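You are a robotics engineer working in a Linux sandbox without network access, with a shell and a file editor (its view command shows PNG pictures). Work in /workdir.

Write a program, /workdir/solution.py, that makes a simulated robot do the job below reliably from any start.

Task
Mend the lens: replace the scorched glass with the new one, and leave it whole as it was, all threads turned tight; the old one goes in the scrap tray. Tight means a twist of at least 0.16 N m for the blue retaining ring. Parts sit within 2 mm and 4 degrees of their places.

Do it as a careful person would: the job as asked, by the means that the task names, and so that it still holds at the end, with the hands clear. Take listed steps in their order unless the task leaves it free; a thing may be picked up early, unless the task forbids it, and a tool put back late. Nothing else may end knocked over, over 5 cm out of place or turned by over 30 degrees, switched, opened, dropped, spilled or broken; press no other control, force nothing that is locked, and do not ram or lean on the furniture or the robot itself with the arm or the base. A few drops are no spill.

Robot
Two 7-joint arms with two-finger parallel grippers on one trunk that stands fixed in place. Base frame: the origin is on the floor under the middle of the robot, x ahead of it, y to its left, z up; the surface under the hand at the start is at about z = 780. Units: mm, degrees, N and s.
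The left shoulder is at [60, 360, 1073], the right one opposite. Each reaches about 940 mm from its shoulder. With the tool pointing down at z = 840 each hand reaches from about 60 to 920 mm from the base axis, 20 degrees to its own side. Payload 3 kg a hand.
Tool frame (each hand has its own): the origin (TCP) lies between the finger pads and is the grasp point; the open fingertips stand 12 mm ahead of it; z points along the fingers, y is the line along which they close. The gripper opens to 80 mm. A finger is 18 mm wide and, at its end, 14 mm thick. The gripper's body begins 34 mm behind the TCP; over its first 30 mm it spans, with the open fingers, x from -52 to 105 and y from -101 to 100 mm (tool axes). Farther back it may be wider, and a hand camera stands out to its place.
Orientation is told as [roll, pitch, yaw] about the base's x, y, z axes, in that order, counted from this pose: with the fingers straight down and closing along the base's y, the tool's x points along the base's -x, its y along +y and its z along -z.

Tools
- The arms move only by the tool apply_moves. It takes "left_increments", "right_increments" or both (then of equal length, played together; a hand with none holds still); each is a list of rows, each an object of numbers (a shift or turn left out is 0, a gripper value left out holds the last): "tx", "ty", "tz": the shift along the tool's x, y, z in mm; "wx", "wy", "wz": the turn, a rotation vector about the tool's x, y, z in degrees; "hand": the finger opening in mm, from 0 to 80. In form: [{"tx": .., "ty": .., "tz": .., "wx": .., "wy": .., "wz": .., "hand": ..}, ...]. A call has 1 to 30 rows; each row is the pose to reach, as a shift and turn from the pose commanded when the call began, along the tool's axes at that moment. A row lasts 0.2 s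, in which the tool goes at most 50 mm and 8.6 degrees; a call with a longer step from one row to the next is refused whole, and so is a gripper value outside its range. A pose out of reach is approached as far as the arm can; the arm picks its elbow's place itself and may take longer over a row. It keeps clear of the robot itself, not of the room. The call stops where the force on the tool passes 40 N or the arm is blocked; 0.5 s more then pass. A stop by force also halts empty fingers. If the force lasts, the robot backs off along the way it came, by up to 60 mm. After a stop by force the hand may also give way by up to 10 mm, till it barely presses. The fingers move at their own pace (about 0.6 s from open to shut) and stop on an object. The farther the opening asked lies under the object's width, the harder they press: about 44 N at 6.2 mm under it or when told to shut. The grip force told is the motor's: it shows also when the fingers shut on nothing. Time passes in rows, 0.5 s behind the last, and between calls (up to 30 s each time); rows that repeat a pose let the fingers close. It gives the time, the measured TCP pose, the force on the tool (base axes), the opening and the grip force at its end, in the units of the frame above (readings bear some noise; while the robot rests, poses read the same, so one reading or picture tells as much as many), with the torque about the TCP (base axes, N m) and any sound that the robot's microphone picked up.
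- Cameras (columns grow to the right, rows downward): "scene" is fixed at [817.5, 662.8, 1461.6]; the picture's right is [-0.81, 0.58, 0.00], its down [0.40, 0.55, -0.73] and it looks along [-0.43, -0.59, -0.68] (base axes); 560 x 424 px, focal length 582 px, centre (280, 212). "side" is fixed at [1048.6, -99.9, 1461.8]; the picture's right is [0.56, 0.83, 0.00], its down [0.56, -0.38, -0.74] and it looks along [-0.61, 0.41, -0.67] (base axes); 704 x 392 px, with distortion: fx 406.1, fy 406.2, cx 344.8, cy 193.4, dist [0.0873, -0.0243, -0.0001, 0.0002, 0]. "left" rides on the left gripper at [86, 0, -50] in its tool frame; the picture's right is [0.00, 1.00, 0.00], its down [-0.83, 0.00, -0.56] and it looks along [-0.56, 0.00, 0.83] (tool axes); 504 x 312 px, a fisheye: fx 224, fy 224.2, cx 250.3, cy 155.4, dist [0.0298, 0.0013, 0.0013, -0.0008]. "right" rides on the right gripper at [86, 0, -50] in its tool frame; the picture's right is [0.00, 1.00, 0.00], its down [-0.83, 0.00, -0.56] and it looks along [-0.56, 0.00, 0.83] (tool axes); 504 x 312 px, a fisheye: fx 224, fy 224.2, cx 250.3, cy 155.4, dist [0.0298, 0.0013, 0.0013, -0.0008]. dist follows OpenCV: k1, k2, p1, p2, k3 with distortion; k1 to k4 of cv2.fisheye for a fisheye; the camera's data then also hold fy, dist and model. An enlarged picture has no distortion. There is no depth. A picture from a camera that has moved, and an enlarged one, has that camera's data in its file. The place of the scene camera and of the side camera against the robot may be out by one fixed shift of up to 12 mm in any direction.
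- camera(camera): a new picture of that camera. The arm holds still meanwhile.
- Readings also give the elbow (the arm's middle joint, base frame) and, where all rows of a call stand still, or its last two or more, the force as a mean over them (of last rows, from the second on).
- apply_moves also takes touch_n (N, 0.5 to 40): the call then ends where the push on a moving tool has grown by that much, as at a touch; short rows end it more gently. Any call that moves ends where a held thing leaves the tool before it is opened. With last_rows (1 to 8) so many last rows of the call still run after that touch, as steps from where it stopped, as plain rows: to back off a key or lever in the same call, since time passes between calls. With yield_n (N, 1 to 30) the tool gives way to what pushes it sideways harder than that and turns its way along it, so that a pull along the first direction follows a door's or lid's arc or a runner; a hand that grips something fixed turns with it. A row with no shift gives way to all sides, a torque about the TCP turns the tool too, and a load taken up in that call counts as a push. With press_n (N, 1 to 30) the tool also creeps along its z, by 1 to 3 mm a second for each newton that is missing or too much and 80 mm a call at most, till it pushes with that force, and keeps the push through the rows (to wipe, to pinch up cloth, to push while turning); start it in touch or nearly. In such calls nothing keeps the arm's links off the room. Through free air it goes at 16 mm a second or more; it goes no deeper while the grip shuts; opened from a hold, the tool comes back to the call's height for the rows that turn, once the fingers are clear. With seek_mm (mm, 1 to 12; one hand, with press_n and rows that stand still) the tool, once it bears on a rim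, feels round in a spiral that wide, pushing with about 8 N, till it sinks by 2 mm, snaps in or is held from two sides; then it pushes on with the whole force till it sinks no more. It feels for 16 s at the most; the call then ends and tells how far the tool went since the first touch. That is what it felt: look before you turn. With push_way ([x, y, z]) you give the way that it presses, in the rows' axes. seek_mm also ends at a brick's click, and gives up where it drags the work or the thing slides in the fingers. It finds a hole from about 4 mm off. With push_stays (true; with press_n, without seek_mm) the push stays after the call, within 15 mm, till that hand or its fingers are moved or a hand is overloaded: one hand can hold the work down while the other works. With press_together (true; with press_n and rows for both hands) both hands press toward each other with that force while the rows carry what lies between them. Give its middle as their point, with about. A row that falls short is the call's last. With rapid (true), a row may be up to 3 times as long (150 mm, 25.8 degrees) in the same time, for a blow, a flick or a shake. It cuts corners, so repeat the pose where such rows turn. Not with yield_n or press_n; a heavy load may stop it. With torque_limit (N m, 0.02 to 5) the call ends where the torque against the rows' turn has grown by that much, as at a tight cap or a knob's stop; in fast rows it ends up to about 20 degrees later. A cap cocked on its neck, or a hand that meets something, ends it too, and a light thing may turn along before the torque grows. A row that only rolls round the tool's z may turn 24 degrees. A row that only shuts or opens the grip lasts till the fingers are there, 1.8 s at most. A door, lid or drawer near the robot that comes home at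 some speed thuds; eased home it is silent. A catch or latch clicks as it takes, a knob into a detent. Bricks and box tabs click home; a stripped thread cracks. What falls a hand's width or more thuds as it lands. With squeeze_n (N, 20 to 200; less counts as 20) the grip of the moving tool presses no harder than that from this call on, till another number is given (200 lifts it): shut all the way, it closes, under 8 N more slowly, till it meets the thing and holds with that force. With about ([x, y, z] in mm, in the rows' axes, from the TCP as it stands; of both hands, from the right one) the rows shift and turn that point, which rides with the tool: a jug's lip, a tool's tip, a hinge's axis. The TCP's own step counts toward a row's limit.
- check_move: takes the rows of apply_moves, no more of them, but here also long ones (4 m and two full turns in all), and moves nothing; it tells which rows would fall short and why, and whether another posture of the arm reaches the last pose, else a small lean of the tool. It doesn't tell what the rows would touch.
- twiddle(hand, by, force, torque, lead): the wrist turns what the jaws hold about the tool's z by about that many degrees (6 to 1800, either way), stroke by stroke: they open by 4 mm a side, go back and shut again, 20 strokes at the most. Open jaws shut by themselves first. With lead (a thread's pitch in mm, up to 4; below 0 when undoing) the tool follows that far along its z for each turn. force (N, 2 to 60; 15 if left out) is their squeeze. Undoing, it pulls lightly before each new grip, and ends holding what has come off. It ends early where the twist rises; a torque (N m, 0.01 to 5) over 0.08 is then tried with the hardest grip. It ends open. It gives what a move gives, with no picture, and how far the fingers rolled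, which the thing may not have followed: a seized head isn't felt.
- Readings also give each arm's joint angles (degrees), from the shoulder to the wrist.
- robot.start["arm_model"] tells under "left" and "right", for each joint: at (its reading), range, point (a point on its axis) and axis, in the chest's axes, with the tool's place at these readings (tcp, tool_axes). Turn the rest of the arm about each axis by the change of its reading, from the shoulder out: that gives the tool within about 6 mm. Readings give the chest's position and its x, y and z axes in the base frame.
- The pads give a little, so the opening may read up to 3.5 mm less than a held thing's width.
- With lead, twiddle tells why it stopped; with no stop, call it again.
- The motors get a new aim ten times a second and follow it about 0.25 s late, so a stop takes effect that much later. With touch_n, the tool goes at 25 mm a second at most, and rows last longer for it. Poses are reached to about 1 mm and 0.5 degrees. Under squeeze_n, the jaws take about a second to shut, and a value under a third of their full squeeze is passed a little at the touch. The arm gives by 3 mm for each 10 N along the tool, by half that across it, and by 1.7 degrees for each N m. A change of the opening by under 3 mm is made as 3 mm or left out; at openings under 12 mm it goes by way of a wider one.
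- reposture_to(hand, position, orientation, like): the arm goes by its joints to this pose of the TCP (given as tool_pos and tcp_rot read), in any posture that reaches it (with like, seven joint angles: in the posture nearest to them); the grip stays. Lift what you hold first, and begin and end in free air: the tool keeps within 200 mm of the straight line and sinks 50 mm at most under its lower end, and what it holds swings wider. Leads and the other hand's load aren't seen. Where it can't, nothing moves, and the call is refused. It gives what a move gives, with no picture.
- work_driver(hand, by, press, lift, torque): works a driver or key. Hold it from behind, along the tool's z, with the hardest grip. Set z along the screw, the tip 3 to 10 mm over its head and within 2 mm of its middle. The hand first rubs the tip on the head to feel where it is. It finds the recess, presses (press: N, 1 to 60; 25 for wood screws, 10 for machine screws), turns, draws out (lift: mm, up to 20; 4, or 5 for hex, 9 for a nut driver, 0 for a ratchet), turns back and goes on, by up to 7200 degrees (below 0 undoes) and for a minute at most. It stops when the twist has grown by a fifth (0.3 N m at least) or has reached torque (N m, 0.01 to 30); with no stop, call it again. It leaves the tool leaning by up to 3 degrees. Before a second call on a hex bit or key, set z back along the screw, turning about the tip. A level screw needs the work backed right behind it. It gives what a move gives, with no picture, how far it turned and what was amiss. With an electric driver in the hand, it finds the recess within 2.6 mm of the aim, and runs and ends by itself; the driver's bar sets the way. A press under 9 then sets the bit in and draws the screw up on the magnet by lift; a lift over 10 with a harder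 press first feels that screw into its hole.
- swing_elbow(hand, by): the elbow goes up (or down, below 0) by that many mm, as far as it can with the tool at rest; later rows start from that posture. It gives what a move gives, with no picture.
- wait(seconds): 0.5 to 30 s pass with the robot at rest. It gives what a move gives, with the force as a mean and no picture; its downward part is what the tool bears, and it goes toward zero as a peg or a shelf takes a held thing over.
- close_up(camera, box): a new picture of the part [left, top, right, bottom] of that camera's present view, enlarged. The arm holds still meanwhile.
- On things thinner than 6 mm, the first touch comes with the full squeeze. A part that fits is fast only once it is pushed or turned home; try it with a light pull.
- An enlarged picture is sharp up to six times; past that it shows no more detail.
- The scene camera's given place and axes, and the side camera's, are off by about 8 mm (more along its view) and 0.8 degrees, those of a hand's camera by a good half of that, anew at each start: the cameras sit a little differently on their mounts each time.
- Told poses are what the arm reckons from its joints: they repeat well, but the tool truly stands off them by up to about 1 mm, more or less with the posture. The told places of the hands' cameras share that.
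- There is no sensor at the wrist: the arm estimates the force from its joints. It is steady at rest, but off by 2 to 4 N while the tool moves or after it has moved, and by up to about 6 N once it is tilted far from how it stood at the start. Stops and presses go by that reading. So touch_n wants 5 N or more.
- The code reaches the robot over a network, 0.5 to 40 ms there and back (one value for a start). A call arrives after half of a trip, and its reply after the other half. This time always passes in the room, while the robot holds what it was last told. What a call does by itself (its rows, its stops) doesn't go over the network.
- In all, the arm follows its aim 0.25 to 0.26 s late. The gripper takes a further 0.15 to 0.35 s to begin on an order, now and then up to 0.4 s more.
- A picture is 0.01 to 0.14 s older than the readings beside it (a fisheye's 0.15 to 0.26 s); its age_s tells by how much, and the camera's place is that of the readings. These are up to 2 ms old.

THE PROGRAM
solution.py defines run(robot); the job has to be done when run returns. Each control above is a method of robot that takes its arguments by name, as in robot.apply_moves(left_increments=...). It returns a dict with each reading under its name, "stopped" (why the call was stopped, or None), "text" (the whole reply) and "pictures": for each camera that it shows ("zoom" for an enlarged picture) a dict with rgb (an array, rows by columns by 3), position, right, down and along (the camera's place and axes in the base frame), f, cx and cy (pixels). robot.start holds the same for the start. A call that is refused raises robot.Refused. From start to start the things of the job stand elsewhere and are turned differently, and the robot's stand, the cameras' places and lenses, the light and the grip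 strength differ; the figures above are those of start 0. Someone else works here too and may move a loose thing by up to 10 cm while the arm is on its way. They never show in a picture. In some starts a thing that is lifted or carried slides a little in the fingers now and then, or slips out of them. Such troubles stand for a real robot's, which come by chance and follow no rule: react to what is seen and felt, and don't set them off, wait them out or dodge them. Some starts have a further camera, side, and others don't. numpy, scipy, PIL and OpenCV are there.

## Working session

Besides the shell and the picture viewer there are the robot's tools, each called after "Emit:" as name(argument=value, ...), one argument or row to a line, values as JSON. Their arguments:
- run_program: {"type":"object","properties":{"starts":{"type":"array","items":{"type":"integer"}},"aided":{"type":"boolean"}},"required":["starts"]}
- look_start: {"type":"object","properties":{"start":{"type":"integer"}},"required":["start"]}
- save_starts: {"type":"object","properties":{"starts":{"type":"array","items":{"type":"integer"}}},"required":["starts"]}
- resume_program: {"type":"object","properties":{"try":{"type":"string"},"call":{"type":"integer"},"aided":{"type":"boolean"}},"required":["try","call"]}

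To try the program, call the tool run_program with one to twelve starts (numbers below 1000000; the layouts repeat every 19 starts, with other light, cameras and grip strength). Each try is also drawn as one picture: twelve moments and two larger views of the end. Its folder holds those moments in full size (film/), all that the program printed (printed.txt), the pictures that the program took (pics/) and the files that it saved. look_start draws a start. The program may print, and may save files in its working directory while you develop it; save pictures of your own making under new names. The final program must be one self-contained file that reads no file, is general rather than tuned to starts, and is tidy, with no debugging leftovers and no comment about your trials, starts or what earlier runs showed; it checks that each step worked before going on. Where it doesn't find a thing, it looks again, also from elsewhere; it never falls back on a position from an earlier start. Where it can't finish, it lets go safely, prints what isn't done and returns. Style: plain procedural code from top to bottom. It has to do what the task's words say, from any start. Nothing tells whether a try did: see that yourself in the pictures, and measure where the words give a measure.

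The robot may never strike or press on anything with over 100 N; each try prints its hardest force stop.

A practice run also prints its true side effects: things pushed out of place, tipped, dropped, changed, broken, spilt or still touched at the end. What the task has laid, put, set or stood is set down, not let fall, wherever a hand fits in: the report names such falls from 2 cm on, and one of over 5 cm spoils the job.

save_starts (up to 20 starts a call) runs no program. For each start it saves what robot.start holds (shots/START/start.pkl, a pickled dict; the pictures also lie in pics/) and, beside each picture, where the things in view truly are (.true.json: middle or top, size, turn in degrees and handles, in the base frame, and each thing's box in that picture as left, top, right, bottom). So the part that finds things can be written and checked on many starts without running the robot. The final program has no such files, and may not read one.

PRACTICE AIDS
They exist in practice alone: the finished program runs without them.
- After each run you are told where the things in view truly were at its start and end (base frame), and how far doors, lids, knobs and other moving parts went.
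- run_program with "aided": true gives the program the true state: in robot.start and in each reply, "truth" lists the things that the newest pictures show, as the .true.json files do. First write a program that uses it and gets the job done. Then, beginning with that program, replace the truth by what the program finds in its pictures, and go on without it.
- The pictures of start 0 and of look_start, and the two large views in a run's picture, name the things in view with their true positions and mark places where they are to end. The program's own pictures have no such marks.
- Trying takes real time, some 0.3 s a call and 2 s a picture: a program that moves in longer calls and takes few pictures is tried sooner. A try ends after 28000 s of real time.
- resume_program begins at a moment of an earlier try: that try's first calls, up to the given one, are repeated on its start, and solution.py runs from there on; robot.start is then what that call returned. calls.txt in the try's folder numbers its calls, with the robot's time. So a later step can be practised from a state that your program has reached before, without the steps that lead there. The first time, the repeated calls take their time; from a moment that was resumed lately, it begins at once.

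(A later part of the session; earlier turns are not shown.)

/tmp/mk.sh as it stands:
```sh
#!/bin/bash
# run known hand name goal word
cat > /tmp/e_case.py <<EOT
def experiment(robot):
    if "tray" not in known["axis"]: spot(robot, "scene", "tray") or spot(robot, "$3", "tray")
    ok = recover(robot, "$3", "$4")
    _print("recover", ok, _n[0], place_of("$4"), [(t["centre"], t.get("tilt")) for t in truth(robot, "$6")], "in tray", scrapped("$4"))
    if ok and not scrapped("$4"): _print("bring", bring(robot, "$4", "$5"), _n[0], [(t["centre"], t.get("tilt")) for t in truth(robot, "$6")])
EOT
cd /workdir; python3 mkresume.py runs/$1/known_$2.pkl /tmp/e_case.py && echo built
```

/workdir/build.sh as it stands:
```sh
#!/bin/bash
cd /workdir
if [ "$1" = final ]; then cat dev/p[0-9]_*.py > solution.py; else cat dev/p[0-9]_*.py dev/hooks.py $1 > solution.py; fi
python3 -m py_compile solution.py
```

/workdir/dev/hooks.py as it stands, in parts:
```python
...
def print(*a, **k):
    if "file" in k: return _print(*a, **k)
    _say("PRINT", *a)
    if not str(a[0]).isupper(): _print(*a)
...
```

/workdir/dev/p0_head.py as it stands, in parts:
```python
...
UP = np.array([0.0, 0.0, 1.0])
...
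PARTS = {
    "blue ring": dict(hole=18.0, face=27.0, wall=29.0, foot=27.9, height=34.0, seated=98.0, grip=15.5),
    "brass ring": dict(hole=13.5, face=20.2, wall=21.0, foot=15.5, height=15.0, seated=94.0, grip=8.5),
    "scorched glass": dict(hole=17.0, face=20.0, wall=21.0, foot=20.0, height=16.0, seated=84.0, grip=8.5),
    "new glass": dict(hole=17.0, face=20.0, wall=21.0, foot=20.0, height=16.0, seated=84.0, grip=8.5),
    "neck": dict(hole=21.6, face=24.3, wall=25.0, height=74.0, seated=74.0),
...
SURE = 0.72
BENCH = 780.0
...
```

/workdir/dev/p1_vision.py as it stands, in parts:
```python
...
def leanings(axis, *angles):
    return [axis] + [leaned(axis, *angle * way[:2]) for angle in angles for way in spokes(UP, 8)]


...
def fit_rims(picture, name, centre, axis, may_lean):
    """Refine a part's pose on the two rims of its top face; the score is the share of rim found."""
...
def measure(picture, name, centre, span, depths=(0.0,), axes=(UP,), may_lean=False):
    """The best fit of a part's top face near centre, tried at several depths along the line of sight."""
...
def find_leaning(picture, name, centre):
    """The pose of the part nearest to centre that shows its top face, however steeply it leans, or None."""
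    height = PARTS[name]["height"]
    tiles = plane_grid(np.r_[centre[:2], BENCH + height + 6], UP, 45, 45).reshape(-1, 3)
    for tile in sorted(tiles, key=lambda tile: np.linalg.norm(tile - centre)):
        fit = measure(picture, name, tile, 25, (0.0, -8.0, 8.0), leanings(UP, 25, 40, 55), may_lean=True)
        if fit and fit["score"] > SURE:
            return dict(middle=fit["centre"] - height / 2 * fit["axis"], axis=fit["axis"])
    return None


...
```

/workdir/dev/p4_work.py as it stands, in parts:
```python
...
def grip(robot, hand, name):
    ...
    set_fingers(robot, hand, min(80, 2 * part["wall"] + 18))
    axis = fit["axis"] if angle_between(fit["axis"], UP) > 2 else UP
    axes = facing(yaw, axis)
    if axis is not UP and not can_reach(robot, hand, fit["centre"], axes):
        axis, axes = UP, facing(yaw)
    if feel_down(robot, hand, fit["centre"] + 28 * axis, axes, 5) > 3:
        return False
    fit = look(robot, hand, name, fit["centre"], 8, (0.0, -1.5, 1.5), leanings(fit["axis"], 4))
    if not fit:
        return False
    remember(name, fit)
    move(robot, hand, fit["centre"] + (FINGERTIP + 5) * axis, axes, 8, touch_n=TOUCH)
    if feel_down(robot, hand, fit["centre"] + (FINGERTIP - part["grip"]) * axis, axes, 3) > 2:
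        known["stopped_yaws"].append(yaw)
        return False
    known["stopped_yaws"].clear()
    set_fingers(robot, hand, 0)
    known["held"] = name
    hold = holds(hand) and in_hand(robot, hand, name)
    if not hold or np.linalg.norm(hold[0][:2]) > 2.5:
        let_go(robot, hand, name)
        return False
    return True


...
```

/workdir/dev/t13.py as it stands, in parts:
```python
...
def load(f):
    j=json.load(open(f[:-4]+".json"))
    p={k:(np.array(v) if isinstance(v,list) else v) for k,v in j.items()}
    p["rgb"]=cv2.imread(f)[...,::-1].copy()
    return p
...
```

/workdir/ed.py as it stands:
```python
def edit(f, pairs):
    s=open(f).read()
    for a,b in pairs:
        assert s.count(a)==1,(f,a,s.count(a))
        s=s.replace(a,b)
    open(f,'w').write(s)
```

Emit:
resume_program(
  try="034_start208",
  call=168,
  aided=true,
)

```text
start 208: the program ran to its end; ended at 681 s after 289 calls; force stops 0; side effects: none; picture: runs/040_start208/film.png
truly, at the start (base frame, mm): lens barrel middle [635.0, 111.0, 817.0], turned -90.0 degrees; new glass middle [464.0, 143.0, 791.0], turned 45.0 degrees; brass pressure ring middle [635.0, 111.0, 866.0], turned -90.0 degrees; blue retaining ring middle [635.0, 111.0, 861.0], turned -90.0 degrees; scorched glass middle [635.0, 111.0, 856.0], turned -90.0 degrees; lens scrap top [510.0, -120.0, 784.0], turned -90.0 degrees; scrap tray middle [510.0, -120.0, 792.0], turned -90.0 degrees; white optics pad middle [512.0, 191.0, 782.0], turned -96.0 degrees; blue reset button middle [738.0, 369.0, 826.0], slid to -0.0 (shut 0.0, open 2.0); grade dial middle [735.0, 428.0, 834.0], turned to -45.0 degrees (shut -45.0, open 45.0); extractor switch middle [735.0, 492.0, 834.0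], turned to 40.0 degrees (shut -40.0, open 40.0); ink pad middle [800.0, 210.0, 788.0], turned -90.0 degrees; rubber stamp middle [830.0, 309.0, 819.0], turned -90.0 degrees; keyboard drawer middle [558.0, 330.0, 650.0], slid to 0.0 (shut 0.0, open 240.0); small cleaning brush middle [840.0, 400.0, 797.0], turned -90.0 degrees; enamel mug middle [860.0, -320.0, 910.0], turned 110.0 degrees
truly, at the end (base frame, mm): lens barrel middle [635.0, 111.0, 817.0], turned -90.0 degrees; new glass middle [464.0, 143.0, 791.0], turned 45.0 degrees; brass pressure ring middle [503.0, 19.0, 787.0], turned -69.0 degrees; blue retaining ring middle [656.0, -49.0, 797.0], turned -54.0 degrees; scorched glass middle [592.0, 53.0, 800.0], turned 43.0 degrees; lens scrap top [510.0, -120.0, 784.0], turned -90.0 degrees; white optics pad middle [512.0, 191.0, 782.0], turned -96.0 degrees; scrap tray middle [510.0, -120.0, 792.0], turned -90.0 degrees; white lot card middle [755.0, 40.0, 781.0], turned -87.0 degrees; ink pad middle [800.0, 210.0, 788.0], turned -90.0 degrees; blue reset button middle [738.0, 369.0, 826.0], slid to -0.0 (shut 0.0, open 2.0); grade dial middle [735.0, 428.0, 834.0], turned to -45.0 degrees (shut -45.0, open 45.0); extractor switch middle [735.0, 492.0, 834.0], turned to 40.0 degrees (shut -40.0, open 40.0); gauge plunger middle [875.0, -110.0, 802.0], slid to -0.0 (shut 0.0, open 10.0); rubber stamp middle [830.0, 309.0, 819.0], turned -90.0 degrees
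truly, parts that move: blue reset button slides from 0 (shut) to 2 (open) mm: -0 at the start, -0 to -0 on the way, -0 at the end; grade dial turns from -45 (shut) to 45 (open) degrees: -45 at the start, -45 to -45 on the way, -45 at the end; extractor switch turns from -40 (shut) to 40 (open) degrees: 40 at the start, 40 to 40 on the way, 40 at the end; keyboard drawer slides from 0 (shut) to 240 (open) mm: 0 at the start, 0 to 0 on the way, 0 at the end; gauge plunger slides from 0 (shut) to 10 (open) mm: -0 at the start, -0 to -0 on the way, -0 at the end; gauge needle turns from 0 (shut) to 342 (open) degrees: -0 at the start, -0 to -0 on the way, -0 at the end; bench scale tare button slides from 0 (shut) to 2 (open) mm: -0 at the start, -0 to -0 on the way, -0 at the end
recover False 288 [589.79  49.6  804.02] [([592.0, 53.0, 800.0], 133)] in tray False
```

```bash
cd /workdir && grep -v '\. apply' runs/040_start208/log.txt | grep -v 'measure' | head -90 | cut -c1-200
```

```text
  1  . wait r {'seconds': 0.5} t279 [398.0, -400.4, 1099.6] [0.1, 0.0, -0.2] F [-0.5, -1.0, 1.4] Mz 0.0 gap 80.0 0.1  
  6  < find_tray  [ 514. -139.  784.][0. 1. 0.] 0.1s
  6  < spot scene tray True 0.1s
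  6  > recover left scorched glass
 14   < spot left scorched glass False 4.5s
 15   < find_tumbled scorched glass None 3.2s
 15   > set_upright scorched glass
 23    < spot left scorched glass False 4.8s
 25    < find_leaning scorched glass None 6.7s
 25    < find_tumbled scorched glass None 0.3s
 29    < find_leaning scorched glass {'middle': array([590.25,  50.96, 796.26]), 'axis': array([-0.09, -0.15,  0.98])} 0.7s
 29    < find_tumbled scorched glass None 0.3s
 34    < find_leaning scorched glass None 7.2s
 34    < find_tumbled scorched glass None 1.2s
 38    < find_leaning scorched glass None 6.3s
 38    < find_tumbled scorched glass None 0.1s
 38   < set_upright scorched glass False 
 40   < scorched_share  0.00 0.0s
 45   < spot scene scorched glass False 4.3s
 52   < spot side scorched glass False 5.2s
 61   < spot left scorched glass False 5.7s
 62   < find_tumbled scorched glass None 3.0s
 67   < scorched_share  0.00 0.0s
 69   < scorched_share  0.00 0.0s
 71   < spot right scorched glass True 4.5s
 71   > set_upright scorched glass
 80    < spot left scorched glass False 5.0s
 82    < find_leaning scorched glass None 6.7s
 82    < find_tumbled scorched glass None 0.8s
 86    < find_leaning scorched glass {'middle': array([590.65,  50.62, 796.93]), 'axis': array([-0.14, -0.08,  0.99])} 1.0s
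 86    < find_tumbled scorched glass None 0.4s
 91    < find_leaning scorched glass None 5.9s
 91    < find_tumbled scorched glass None 1.1s
 95    < find_leaning scorched glass None 5.9s
 95    < find_tumbled scorched glass None 0.1s
 95   < set_upright scorched glass False 
 97   < scorched_share  0.00 0.0s
102   < spot scene scorched glass False 4.5s
109   < spot side scorched glass False 5.5s
117   < spot left scorched glass False 5.0s
118   < find_tumbled scorched glass None 1.5s
123   < scorched_share  0.00 0.0s
126   < spot right scorched glass True 4.5s
126   > set_upright scorched glass
135    < spot left scorched glass False 4.7s
137    < find_leaning scorched glass None 6.6s
137    < find_tumbled scorched glass None 0.9s
141    < find_leaning scorched glass {'middle': array([590.94,  50.56, 796.71]), 'axis': array([-0.16, -0.05,  0.99])} 1.0s
141    < find_tumbled scorched glass None 0.3s
146    < find_leaning scorched glass None 7.4s
146    < find_tumbled scorched glass None 1.1s
150    < find_leaning scorched glass None 7.1s
150    < find_tumbled scorched glass None 0.1s
150   < set_upright scorched glass False 
152   < scorched_share  0.00 0.0s
157   < spot scene scorched glass False 4.9s
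164   < spot side scorched glass False 5.7s
169   < scorched_share  0.00 0.0s
173   < spot left scorched glass False 5.4s
174   < find_tumbled scorched glass None 1.9s
179   < scorched_share  0.00 0.0s
183   < spot right scorched glass False 5.7s
184   < find_tumbled scorched glass None 1.8s
186   < scorched_share  0.00 0.0s
191   < spot scene scorched glass False 4.7s
194   < scorched_share  0.00 0.0s
198   < spot side scorched glass False 5.2s
206   < spot left scorched glass False 4.7s
207   < find_tumbled scorched glass None 2.3s
216   < spot right scorched glass False 6.1s
217   < find_tumbled scorched glass None 4.6s
219   < scorched_share  0.00 0.0s
224   < spot scene scorched glass False 4.3s
227   < scorched_share  0.00 0.0s
231   < spot side scorched glass False 5.0s
236   < scorched_share  0.00 0.0s
238   < scorched_share  0.00 0.0s
240   < spot left scorched glass True 5.2s
240   > set_upright scorched glass
248    < spot left scorched glass False 4.4s
250    < find_leaning scorched glass None 6.8s
250    < find_tumbled scorched glass None 0.2s
254    < find_leaning scorched glass {'middle': array([591.05,  50.23, 796.69]), 'axis': array([-0.17, -0.05,  0.98])} 0.7s
254    < find_tumbled scorched glass None 0.1s
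259    < find_leaning scorched glass None 7.4s
259    < find_tumbled scorched glass None 1.0s
263    < find_leaning scorched glass None 6.5s
263    < find_tumbled scorched glass None 0.1s
263   < set_upright scorched glass False 
269   < scorched_share  0.00 0.0s
```

View /workdir/runs/040_start208/film.png

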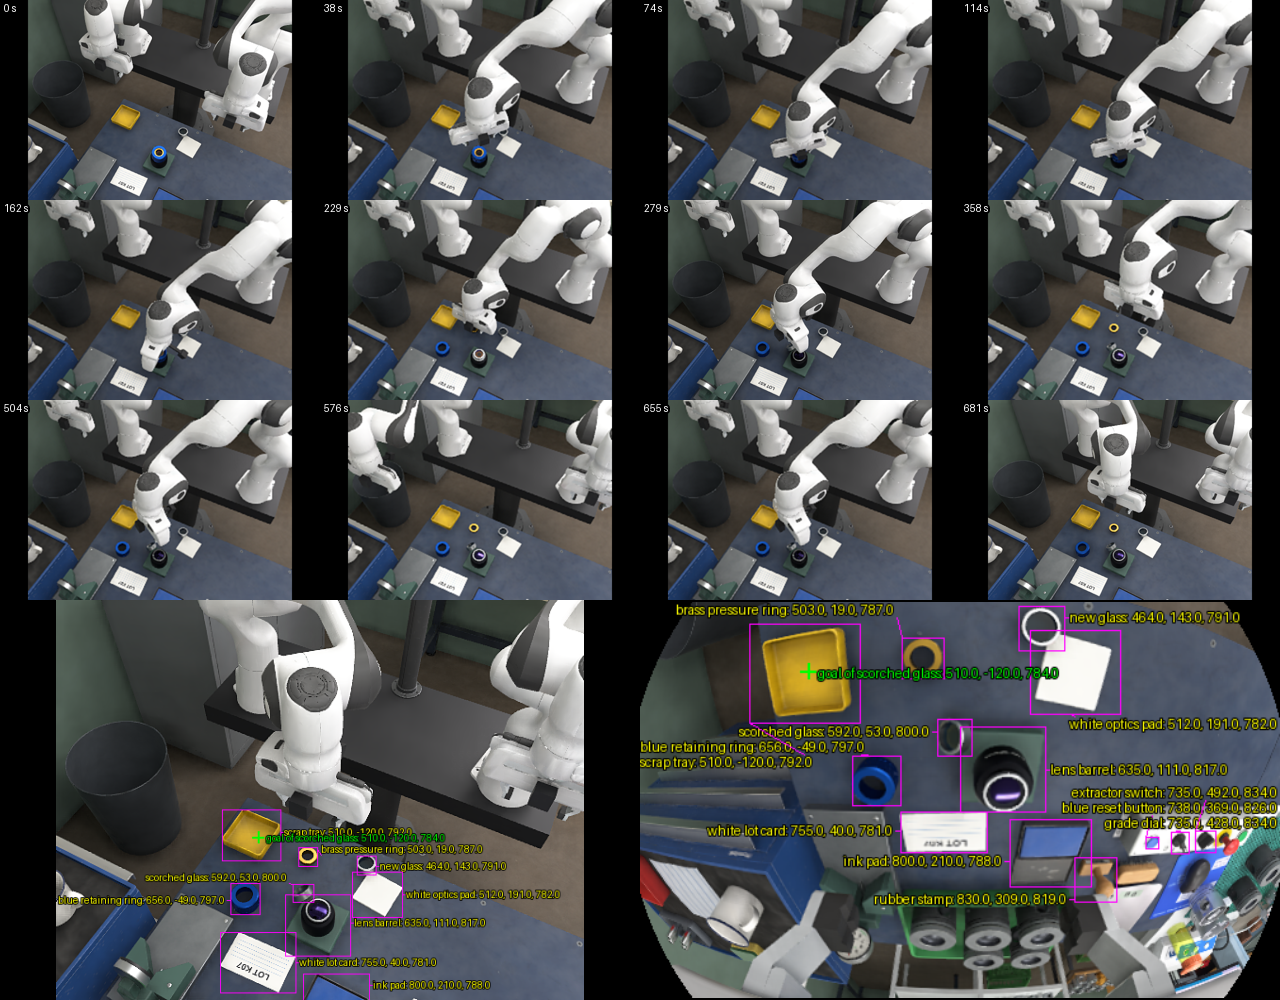

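```bash
cd /workdir && cat dev/p0_head.py dev/p1_vision.py > /tmp/vis.py && cat > /tmp/t1.py <<'EOF'
import sys, pickle, glob
sys.path.insert(0, "/tmp")
from vis import *
np.set_printoptions(precision=2, suppress=True)
ims = []
for n in (25, 29, 34, 38, 86):
    a, k = pickle.load(open("runs/040_start208/t_%03d.pkl" % n, "rb"))
    picture, name, centre = a[:3]
    ims.append(cv2.resize(picture["rgb"], (400, 400)))
    print(n, centre, picture["position"])
    height = PARTS[name]["height"]
    tile = np.r_[592, 53, BENCH + height + 6]
    fit = measure(picture, name, tile, 25, (0.0, -8.0, 8.0), leanings(UP, 25, 40, 55), may_lean=True)
    print("  ", fit["centre"], fit["axis"], fit["score"])
    sight = picture["position"] - fit["centre"]; sight /= np.linalg.norm(sight)
    mirror = 2 * (fit["axis"] @ sight) * sight - fit["axis"]
    o = fit_rims(picture, name, fit["centre"], mirror, True)
    print("  mirror", mirror, o and (o["centre"], o["axis"], o["score"]))
    o = measure(picture, name, fit["centre"], 6, (0.0, -3.0, 3.0), leanings(mirror, 5), may_lean=True)
    print("  mirror2", o and (o["centre"], o["axis"], o["score"]))
cv2.imwrite("/tmp/a.png", np.hstack(ims)[..., ::-1])
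EOF
python3 /tmp/t1.py
```

```text
25 [599.7  45.5 796. ] [573.58  59.24 960.55]
   [587.65  51.42 816.88] [0.06 0.77 0.64] 0.4214022675842981
  mirror [-0.19 -0.69  0.69] (array([587.13,  51.29, 820.46]), array([-0.2 , -0.71,  0.68]), 0.23178128308429466)
  mirror2 (array([589.57,  47.57, 803.84]), array([-0.26, -0.68,  0.68]), 0.9383151175376715)
29 [599.7  45.5 796. ] [558.04 -28.12 959.44]
   [589.52  49.72 804.14] [-0.09 -0.15  0.98] 0.8631648633103068
  mirror [-0.25 -0.68  0.69] (array([589.25,  48.63, 805.72]), array([-0.21, -0.62,  0.75]), 0.47943529940005736)
  mirror2 (array([589.23,  48.77, 803.65]), array([-0.25, -0.69,  0.68]), 0.9467517233955068)
34 [599.7  45.5 796. ] [639.65 119.75 960.84]
   [591.88  54.61 792.11] [-0.24 -0.33  0.91] 0.23534814305112603
  mirror [0.58 0.78 0.25] (array([592.61,  55.24, 793.96]), array([0.58, 0.79, 0.2 ]), 0.23504168272539336)
  mirror2 (array([592.4 ,  55.23, 792.51]), array([0.54, 0.82, 0.2 ]), 0.2893301747768391)
38 [599.7  45.5 796. ] [526.46  88.45 960.34]
   [589.6   49.01 805.09] [-0.34 -0.54  0.77] 0.2940646426550847
  mirror [-0.16  0.86  0.48] (array([590.19,  49.27, 804.32]), array([-0.15,  0.88,  0.46]), 0.2898769166748092)
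  mirror2 (array([588.8 ,  51.1 , 806.81]), array([-0.14,  0.92,  0.38]), 0.38154983487866284)
86 [592.7   47.73 804.84] [550.84 -23.87 968.83]
   [589.28  48.91 804.44] [-0.26 -0.69  0.68] 0.9563512372117258
  mirror [-0.13 -0.05  0.99] (array([589.51,  50.01, 804.83]), array([-0.14, -0.08,  0.99]), 0.8198027852477926)
  mirror2 (array([589.49,  49.95, 804.88]), array([-0.14, -0.07,  0.99]), 0.8407990859780997)
```

View /tmp/a.png

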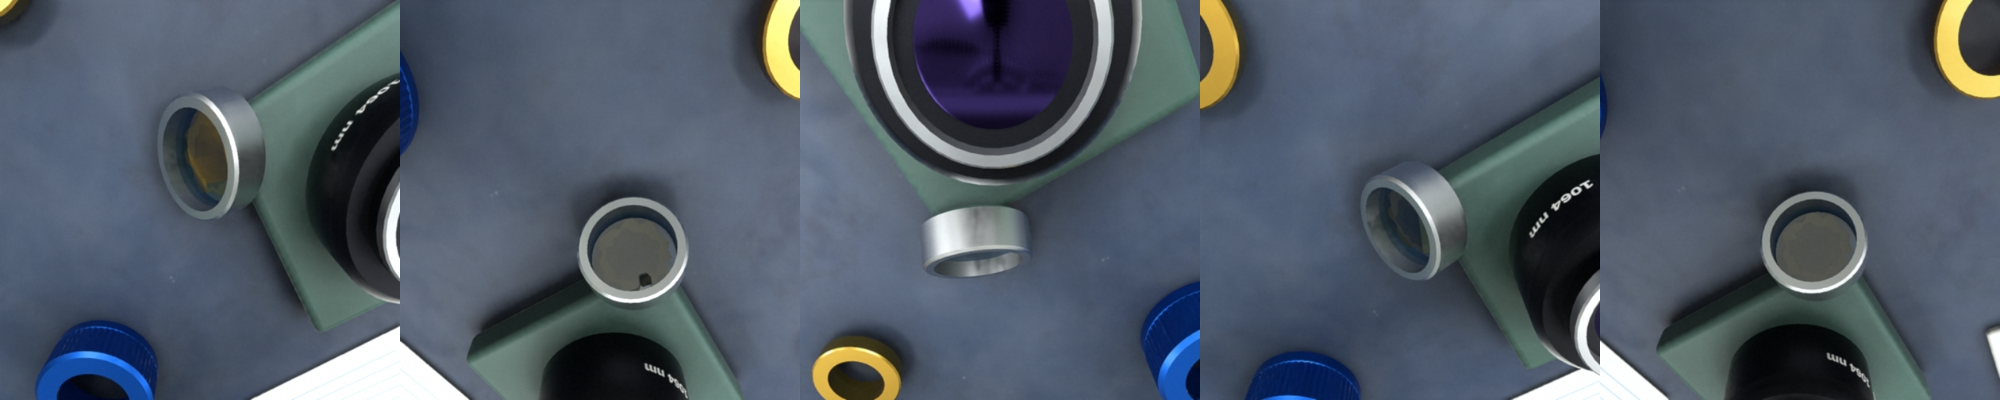

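```bash
cd /workdir && cat > /tmp/e2.py <<'EOF'
from ed import edit
edit("dev/p1_vision.py", [
('''    """The pose of the part nearest to centre that shows its top face, however steeply it leans, or None."""
''', '''    """The pose of the part nearest to centre that shows its top face, however steeply it leans, or None.

    A circle looks nearly the same when its lean is mirrored in the line of sight, so both leans are tried.
    """
'''),
('''        if fit and fit["score"] > SURE:
            return dict(middle''', '''        if not fit:
            continue
        sight = fit["centre"] - picture["position"]
        mirrored = 2 * sight * (fit["axis"] @ sight) / (sight @ sight) - fit["axis"]
        twin = measure(picture, name, fit["centre"], 6, (0.0, -4.0, 4.0), leanings(mirrored, 5), may_lean=True)
        if twin and twin["score"] > fit["score"]:
            fit = twin
        if fit["score"] > SURE:
            return dict(middle'''),
])
EOF
PYTHONPATH=. python3 /tmp/e2.py && cat dev/p0_head.py dev/p1_vision.py > /tmp/vis.py && cat > /tmp/t2.py <<'EOF'
import sys, pickle, glob, time
sys.path.insert(0, "/tmp")
from vis import *
np.set_printoptions(precision=2, suppress=True)
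for n in (25, 29, 34, 38, 82, 86, 91, 95):
    a, k = pickle.load(open("runs/040_start208/t_%03d.pkl" % n, "rb"))
    picture, name, centre = a[:3]
    t = time.time(); print(n, find_leaning(picture, name, centre), "%.1f" % (time.time() - t))
EOF
python3 /tmp/t2.py; /tmp/mk.sh 034_start208 168 left "scorched glass" tray scorc
```

```text
25 {'middle': array([591.62,  53.04, 798.42]), 'axis': array([-0.26, -0.68,  0.68])} 1.3
29 {'middle': array([591.27,  54.28, 798.14]), 'axis': array([-0.25, -0.69,  0.68])} 0.9
34 None 9.4
38 {'middle': array([592.04,  53.29, 799.27]), 'axis': array([-0.26, -0.68,  0.68])} 1.7
82 {'middle': array([591.79,  52.16, 798.48]), 'axis': array([-0.26, -0.68,  0.68])} 1.3
86 {'middle': array([591.33,  54.43, 799.01]), 'axis': array([-0.26, -0.69,  0.68])} 1.3
91 None 8.7
95 None 7.5
built
```

Emit:
resume_program(
  try="034_start208",
  call=168,
  aided=true,
)

```text
start 208: the program ran to its end; ended at 392 s after 79 calls; force stops 0; side effects: none; picture: runs/041_start208/film.png
truly, at the start (base frame, mm): lens barrel middle [635.0, 111.0, 817.0], turned -90.0 degrees; new glass middle [464.0, 143.0, 791.0], turned 45.0 degrees; brass pressure ring middle [635.0, 111.0, 866.0], turned -90.0 degrees; blue retaining ring middle [635.0, 111.0, 861.0], turned -90.0 degrees; scorched glass middle [635.0, 111.0, 856.0], turned -90.0 degrees; lens scrap top [510.0, -120.0, 784.0], turned -90.0 degrees; scrap tray middle [510.0, -120.0, 792.0], turned -90.0 degrees; white optics pad middle [512.0, 191.0, 782.0], turned -96.0 degrees; blue reset button middle [738.0, 369.0, 826.0], slid to -0.0 (shut 0.0, open 2.0); grade dial middle [735.0, 428.0, 834.0], turned to -45.0 degrees (shut -45.0, open 45.0); extractor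 switch middle [735.0, 492.0, 834.0], turned to 40.0 degrees (shut -40.0, open 40.0); ink pad middle [800.0, 210.0, 788.0], turned -90.0 degrees; rubber stamp middle [830.0, 309.0, 819.0], turned -90.0 degrees; keyboard drawer middle [558.0, 330.0, 650.0], slid to 0.0 (shut 0.0, open 240.0); small cleaning brush middle [840.0, 400.0, 797.0], turned -90.0 degrees; enamel mug middle [860.0, -320.0, 910.0], turned 110.0 degrees
truly, at the end (base frame, mm): lens barrel middle [635.0, 111.0, 817.0], turned -90.0 degrees; new glass middle [464.0, 143.0, 791.0], turned 45.0 degrees; brass pressure ring middle [503.0, 19.0, 787.0], turned -69.0 degrees; blue retaining ring middle [656.0, -49.0, 797.0], turned -54.0 degrees; scorched glass middle [509.0, -120.0, 792.0], turned -7.0 degrees; lens scrap top [510.0, -120.0, 784.0], turned -90.0 degrees; scrap tray middle [510.0, -120.0, 792.0], turned -90.0 degrees; white lot card middle [755.0, 40.0, 781.0], turned -87.0 degrees; white optics pad middle [512.0, 191.0, 782.0], turned -96.0 degrees; gauge needle middle [896.0, -110.0, 903.0], turned to -0.0 degrees (shut 0.0, open 342.0); gauge plunger middle [875.0, -110.0, 802.0], slid to -0.0 (shut 0.0, open 10.0); enamel mug middle [860.0, -320.0, 910.0], turned 110.0 degrees
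truly, parts that move: blue reset button slides from 0 (shut) to 2 (open) mm: -0 at the start, -0 to -0 on the way, -0 at the end; grade dial turns from -45 (shut) to 45 (open) degrees: -45 at the start, -45 to -45 on the way, -45 at the end; extractor switch turns from -40 (shut) to 40 (open) degrees: 40 at the start, 40 to 40 on the way, 40 at the end; keyboard drawer slides from 0 (shut) to 240 (open) mm: 0 at the start, 0 to 0 on the way, 0 at the end; gauge plunger slides from 0 (shut) to 10 (open) mm: -0 at the start, -0 to -0 on the way, -0 at the end; bench scale tare button slides from 0 (shut) to 2 (open) mm: -0 at the start, -0 to -0 on the way, -0 at the end; gauge needle turns from 0 (shut) to 342 (open) degrees: -0 at the start, -0 to -0 on the way, -0 at the end
recover True 50 [517.4  289.09 795.19] [([517.0, 289.0, 788.0], 180)] in tray False
bring True 78 [([509.0, -120.0, 792.0], 180)]
```

```bash
cd /workdir && ./build.sh final && awk 'length>120' solution.py; python3 -m pyflakes solution.py 2>&1 | head; wc -l solution.py; python3 - <<'EOF'
import ast,re
src=open('/workdir/solution.py').read()
t=ast.parse(src)
names=[n.name for n in t.body if isinstance(n,ast.FunctionDef)]+[x.id for n in t.body if isinstance(n,ast.Assign) for x in n.targets if isinstance(x,ast.Name)]
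print([n for n in names if len(re.findall(r'\b'+n+r'\b',src))<2])
EOF
cp solution.py sol_042.py
```

```text
python3.13: No module named pyflakes
1216 solution.py
['run']
```

Emit:
run_program(
  starts=[209],
)

```text
start 209: the program ran to its end; ended at 559 s after 295 calls; force stops 0; side effects: none; picture: runs/042_start209/film.png
truly, at the start (base frame, mm): lens barrel middle [697.0, 294.0, 817.0], turned -85.0 degrees; new glass middle [587.0, 269.0, 793.0], turned 157.0 degrees; brass pressure ring middle [697.0, 294.0, 866.0], turned -85.0 degrees; blue retaining ring middle [697.0, 294.0, 861.0], turned -85.0 degrees; scorched glass middle [697.0, 294.0, 856.0], turned -85.0 degrees; lens scrap top [631.0, 47.0, 784.0], turned 54.0 degrees; scrap tray middle [631.0, 47.0, 792.0], turned 54.0 degrees; white optics pad middle [557.0, 292.0, 782.0], turned -72.0 degrees; grade dial middle [785.0, 528.0, 834.0], turned to -45.0 degrees (shut -45.0, open 45.0); blue reset button middle [788.0, 469.0, 826.0], slid to -0.0 (shut 0.0, open 2.0); extractor switch middle [785.0, 593.0, 834.0], turned to 40.0 degrees (shut -40.0, open 40.0); white lot card middle [805.0, 140.0, 781.0], turned -87.0 degrees; enamel mug middle [910.0, -220.0, 910.0], turned 110.0 degrees
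truly, at the end (base frame, mm): lens barrel middle [696.0, 293.0, 817.0], turned -86.0 degrees; new glass middle [697.0, 294.0, 856.0], turned 156.0 degrees; brass pressure ring middle [697.0, 294.0, 866.0], turned -82.0 degrees; blue retaining ring middle [696.0, 293.0, 861.0], turned -173.0 degrees; scorched glass middle [630.0, 47.0, 792.0], turned -112.0 degrees; lens scrap top [631.0, 47.0, 784.0], turned 54.0 degrees; white optics pad middle [557.0, 292.0, 782.0], turned -72.0 degrees
truly, parts that move: grade dial turns from -45 (shut) to 45 (open) degrees: -45 at the start, -45 to -45 on the way, -45 at the end; blue reset button slides from 0 (shut) to 2 (open) mm: -0 at the start, -0 to -0 on the way, -0 at the end; extractor switch turns from -40 (shut) to 40 (open) degrees: 40 at the start, 40 to 40 on the way, 40 at the end; keyboard drawer slides from 0 (shut) to 240 (open) mm: 0 at the start, 0 to 0 on the way, 0 at the end; bench scale tare button slides from 0 (shut) to 2 (open) mm: -0 at the start, -0 to -0 on the way, -0 at the end; gauge plunger slides from 0 (shut) to 10 (open) mm: -0 at the start, -0 to -0 on the way, -0 at the end
The blue ring is tightened to 0.37 N m.
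The lens is mended, and the scorched glass is in the scrap tray.
```

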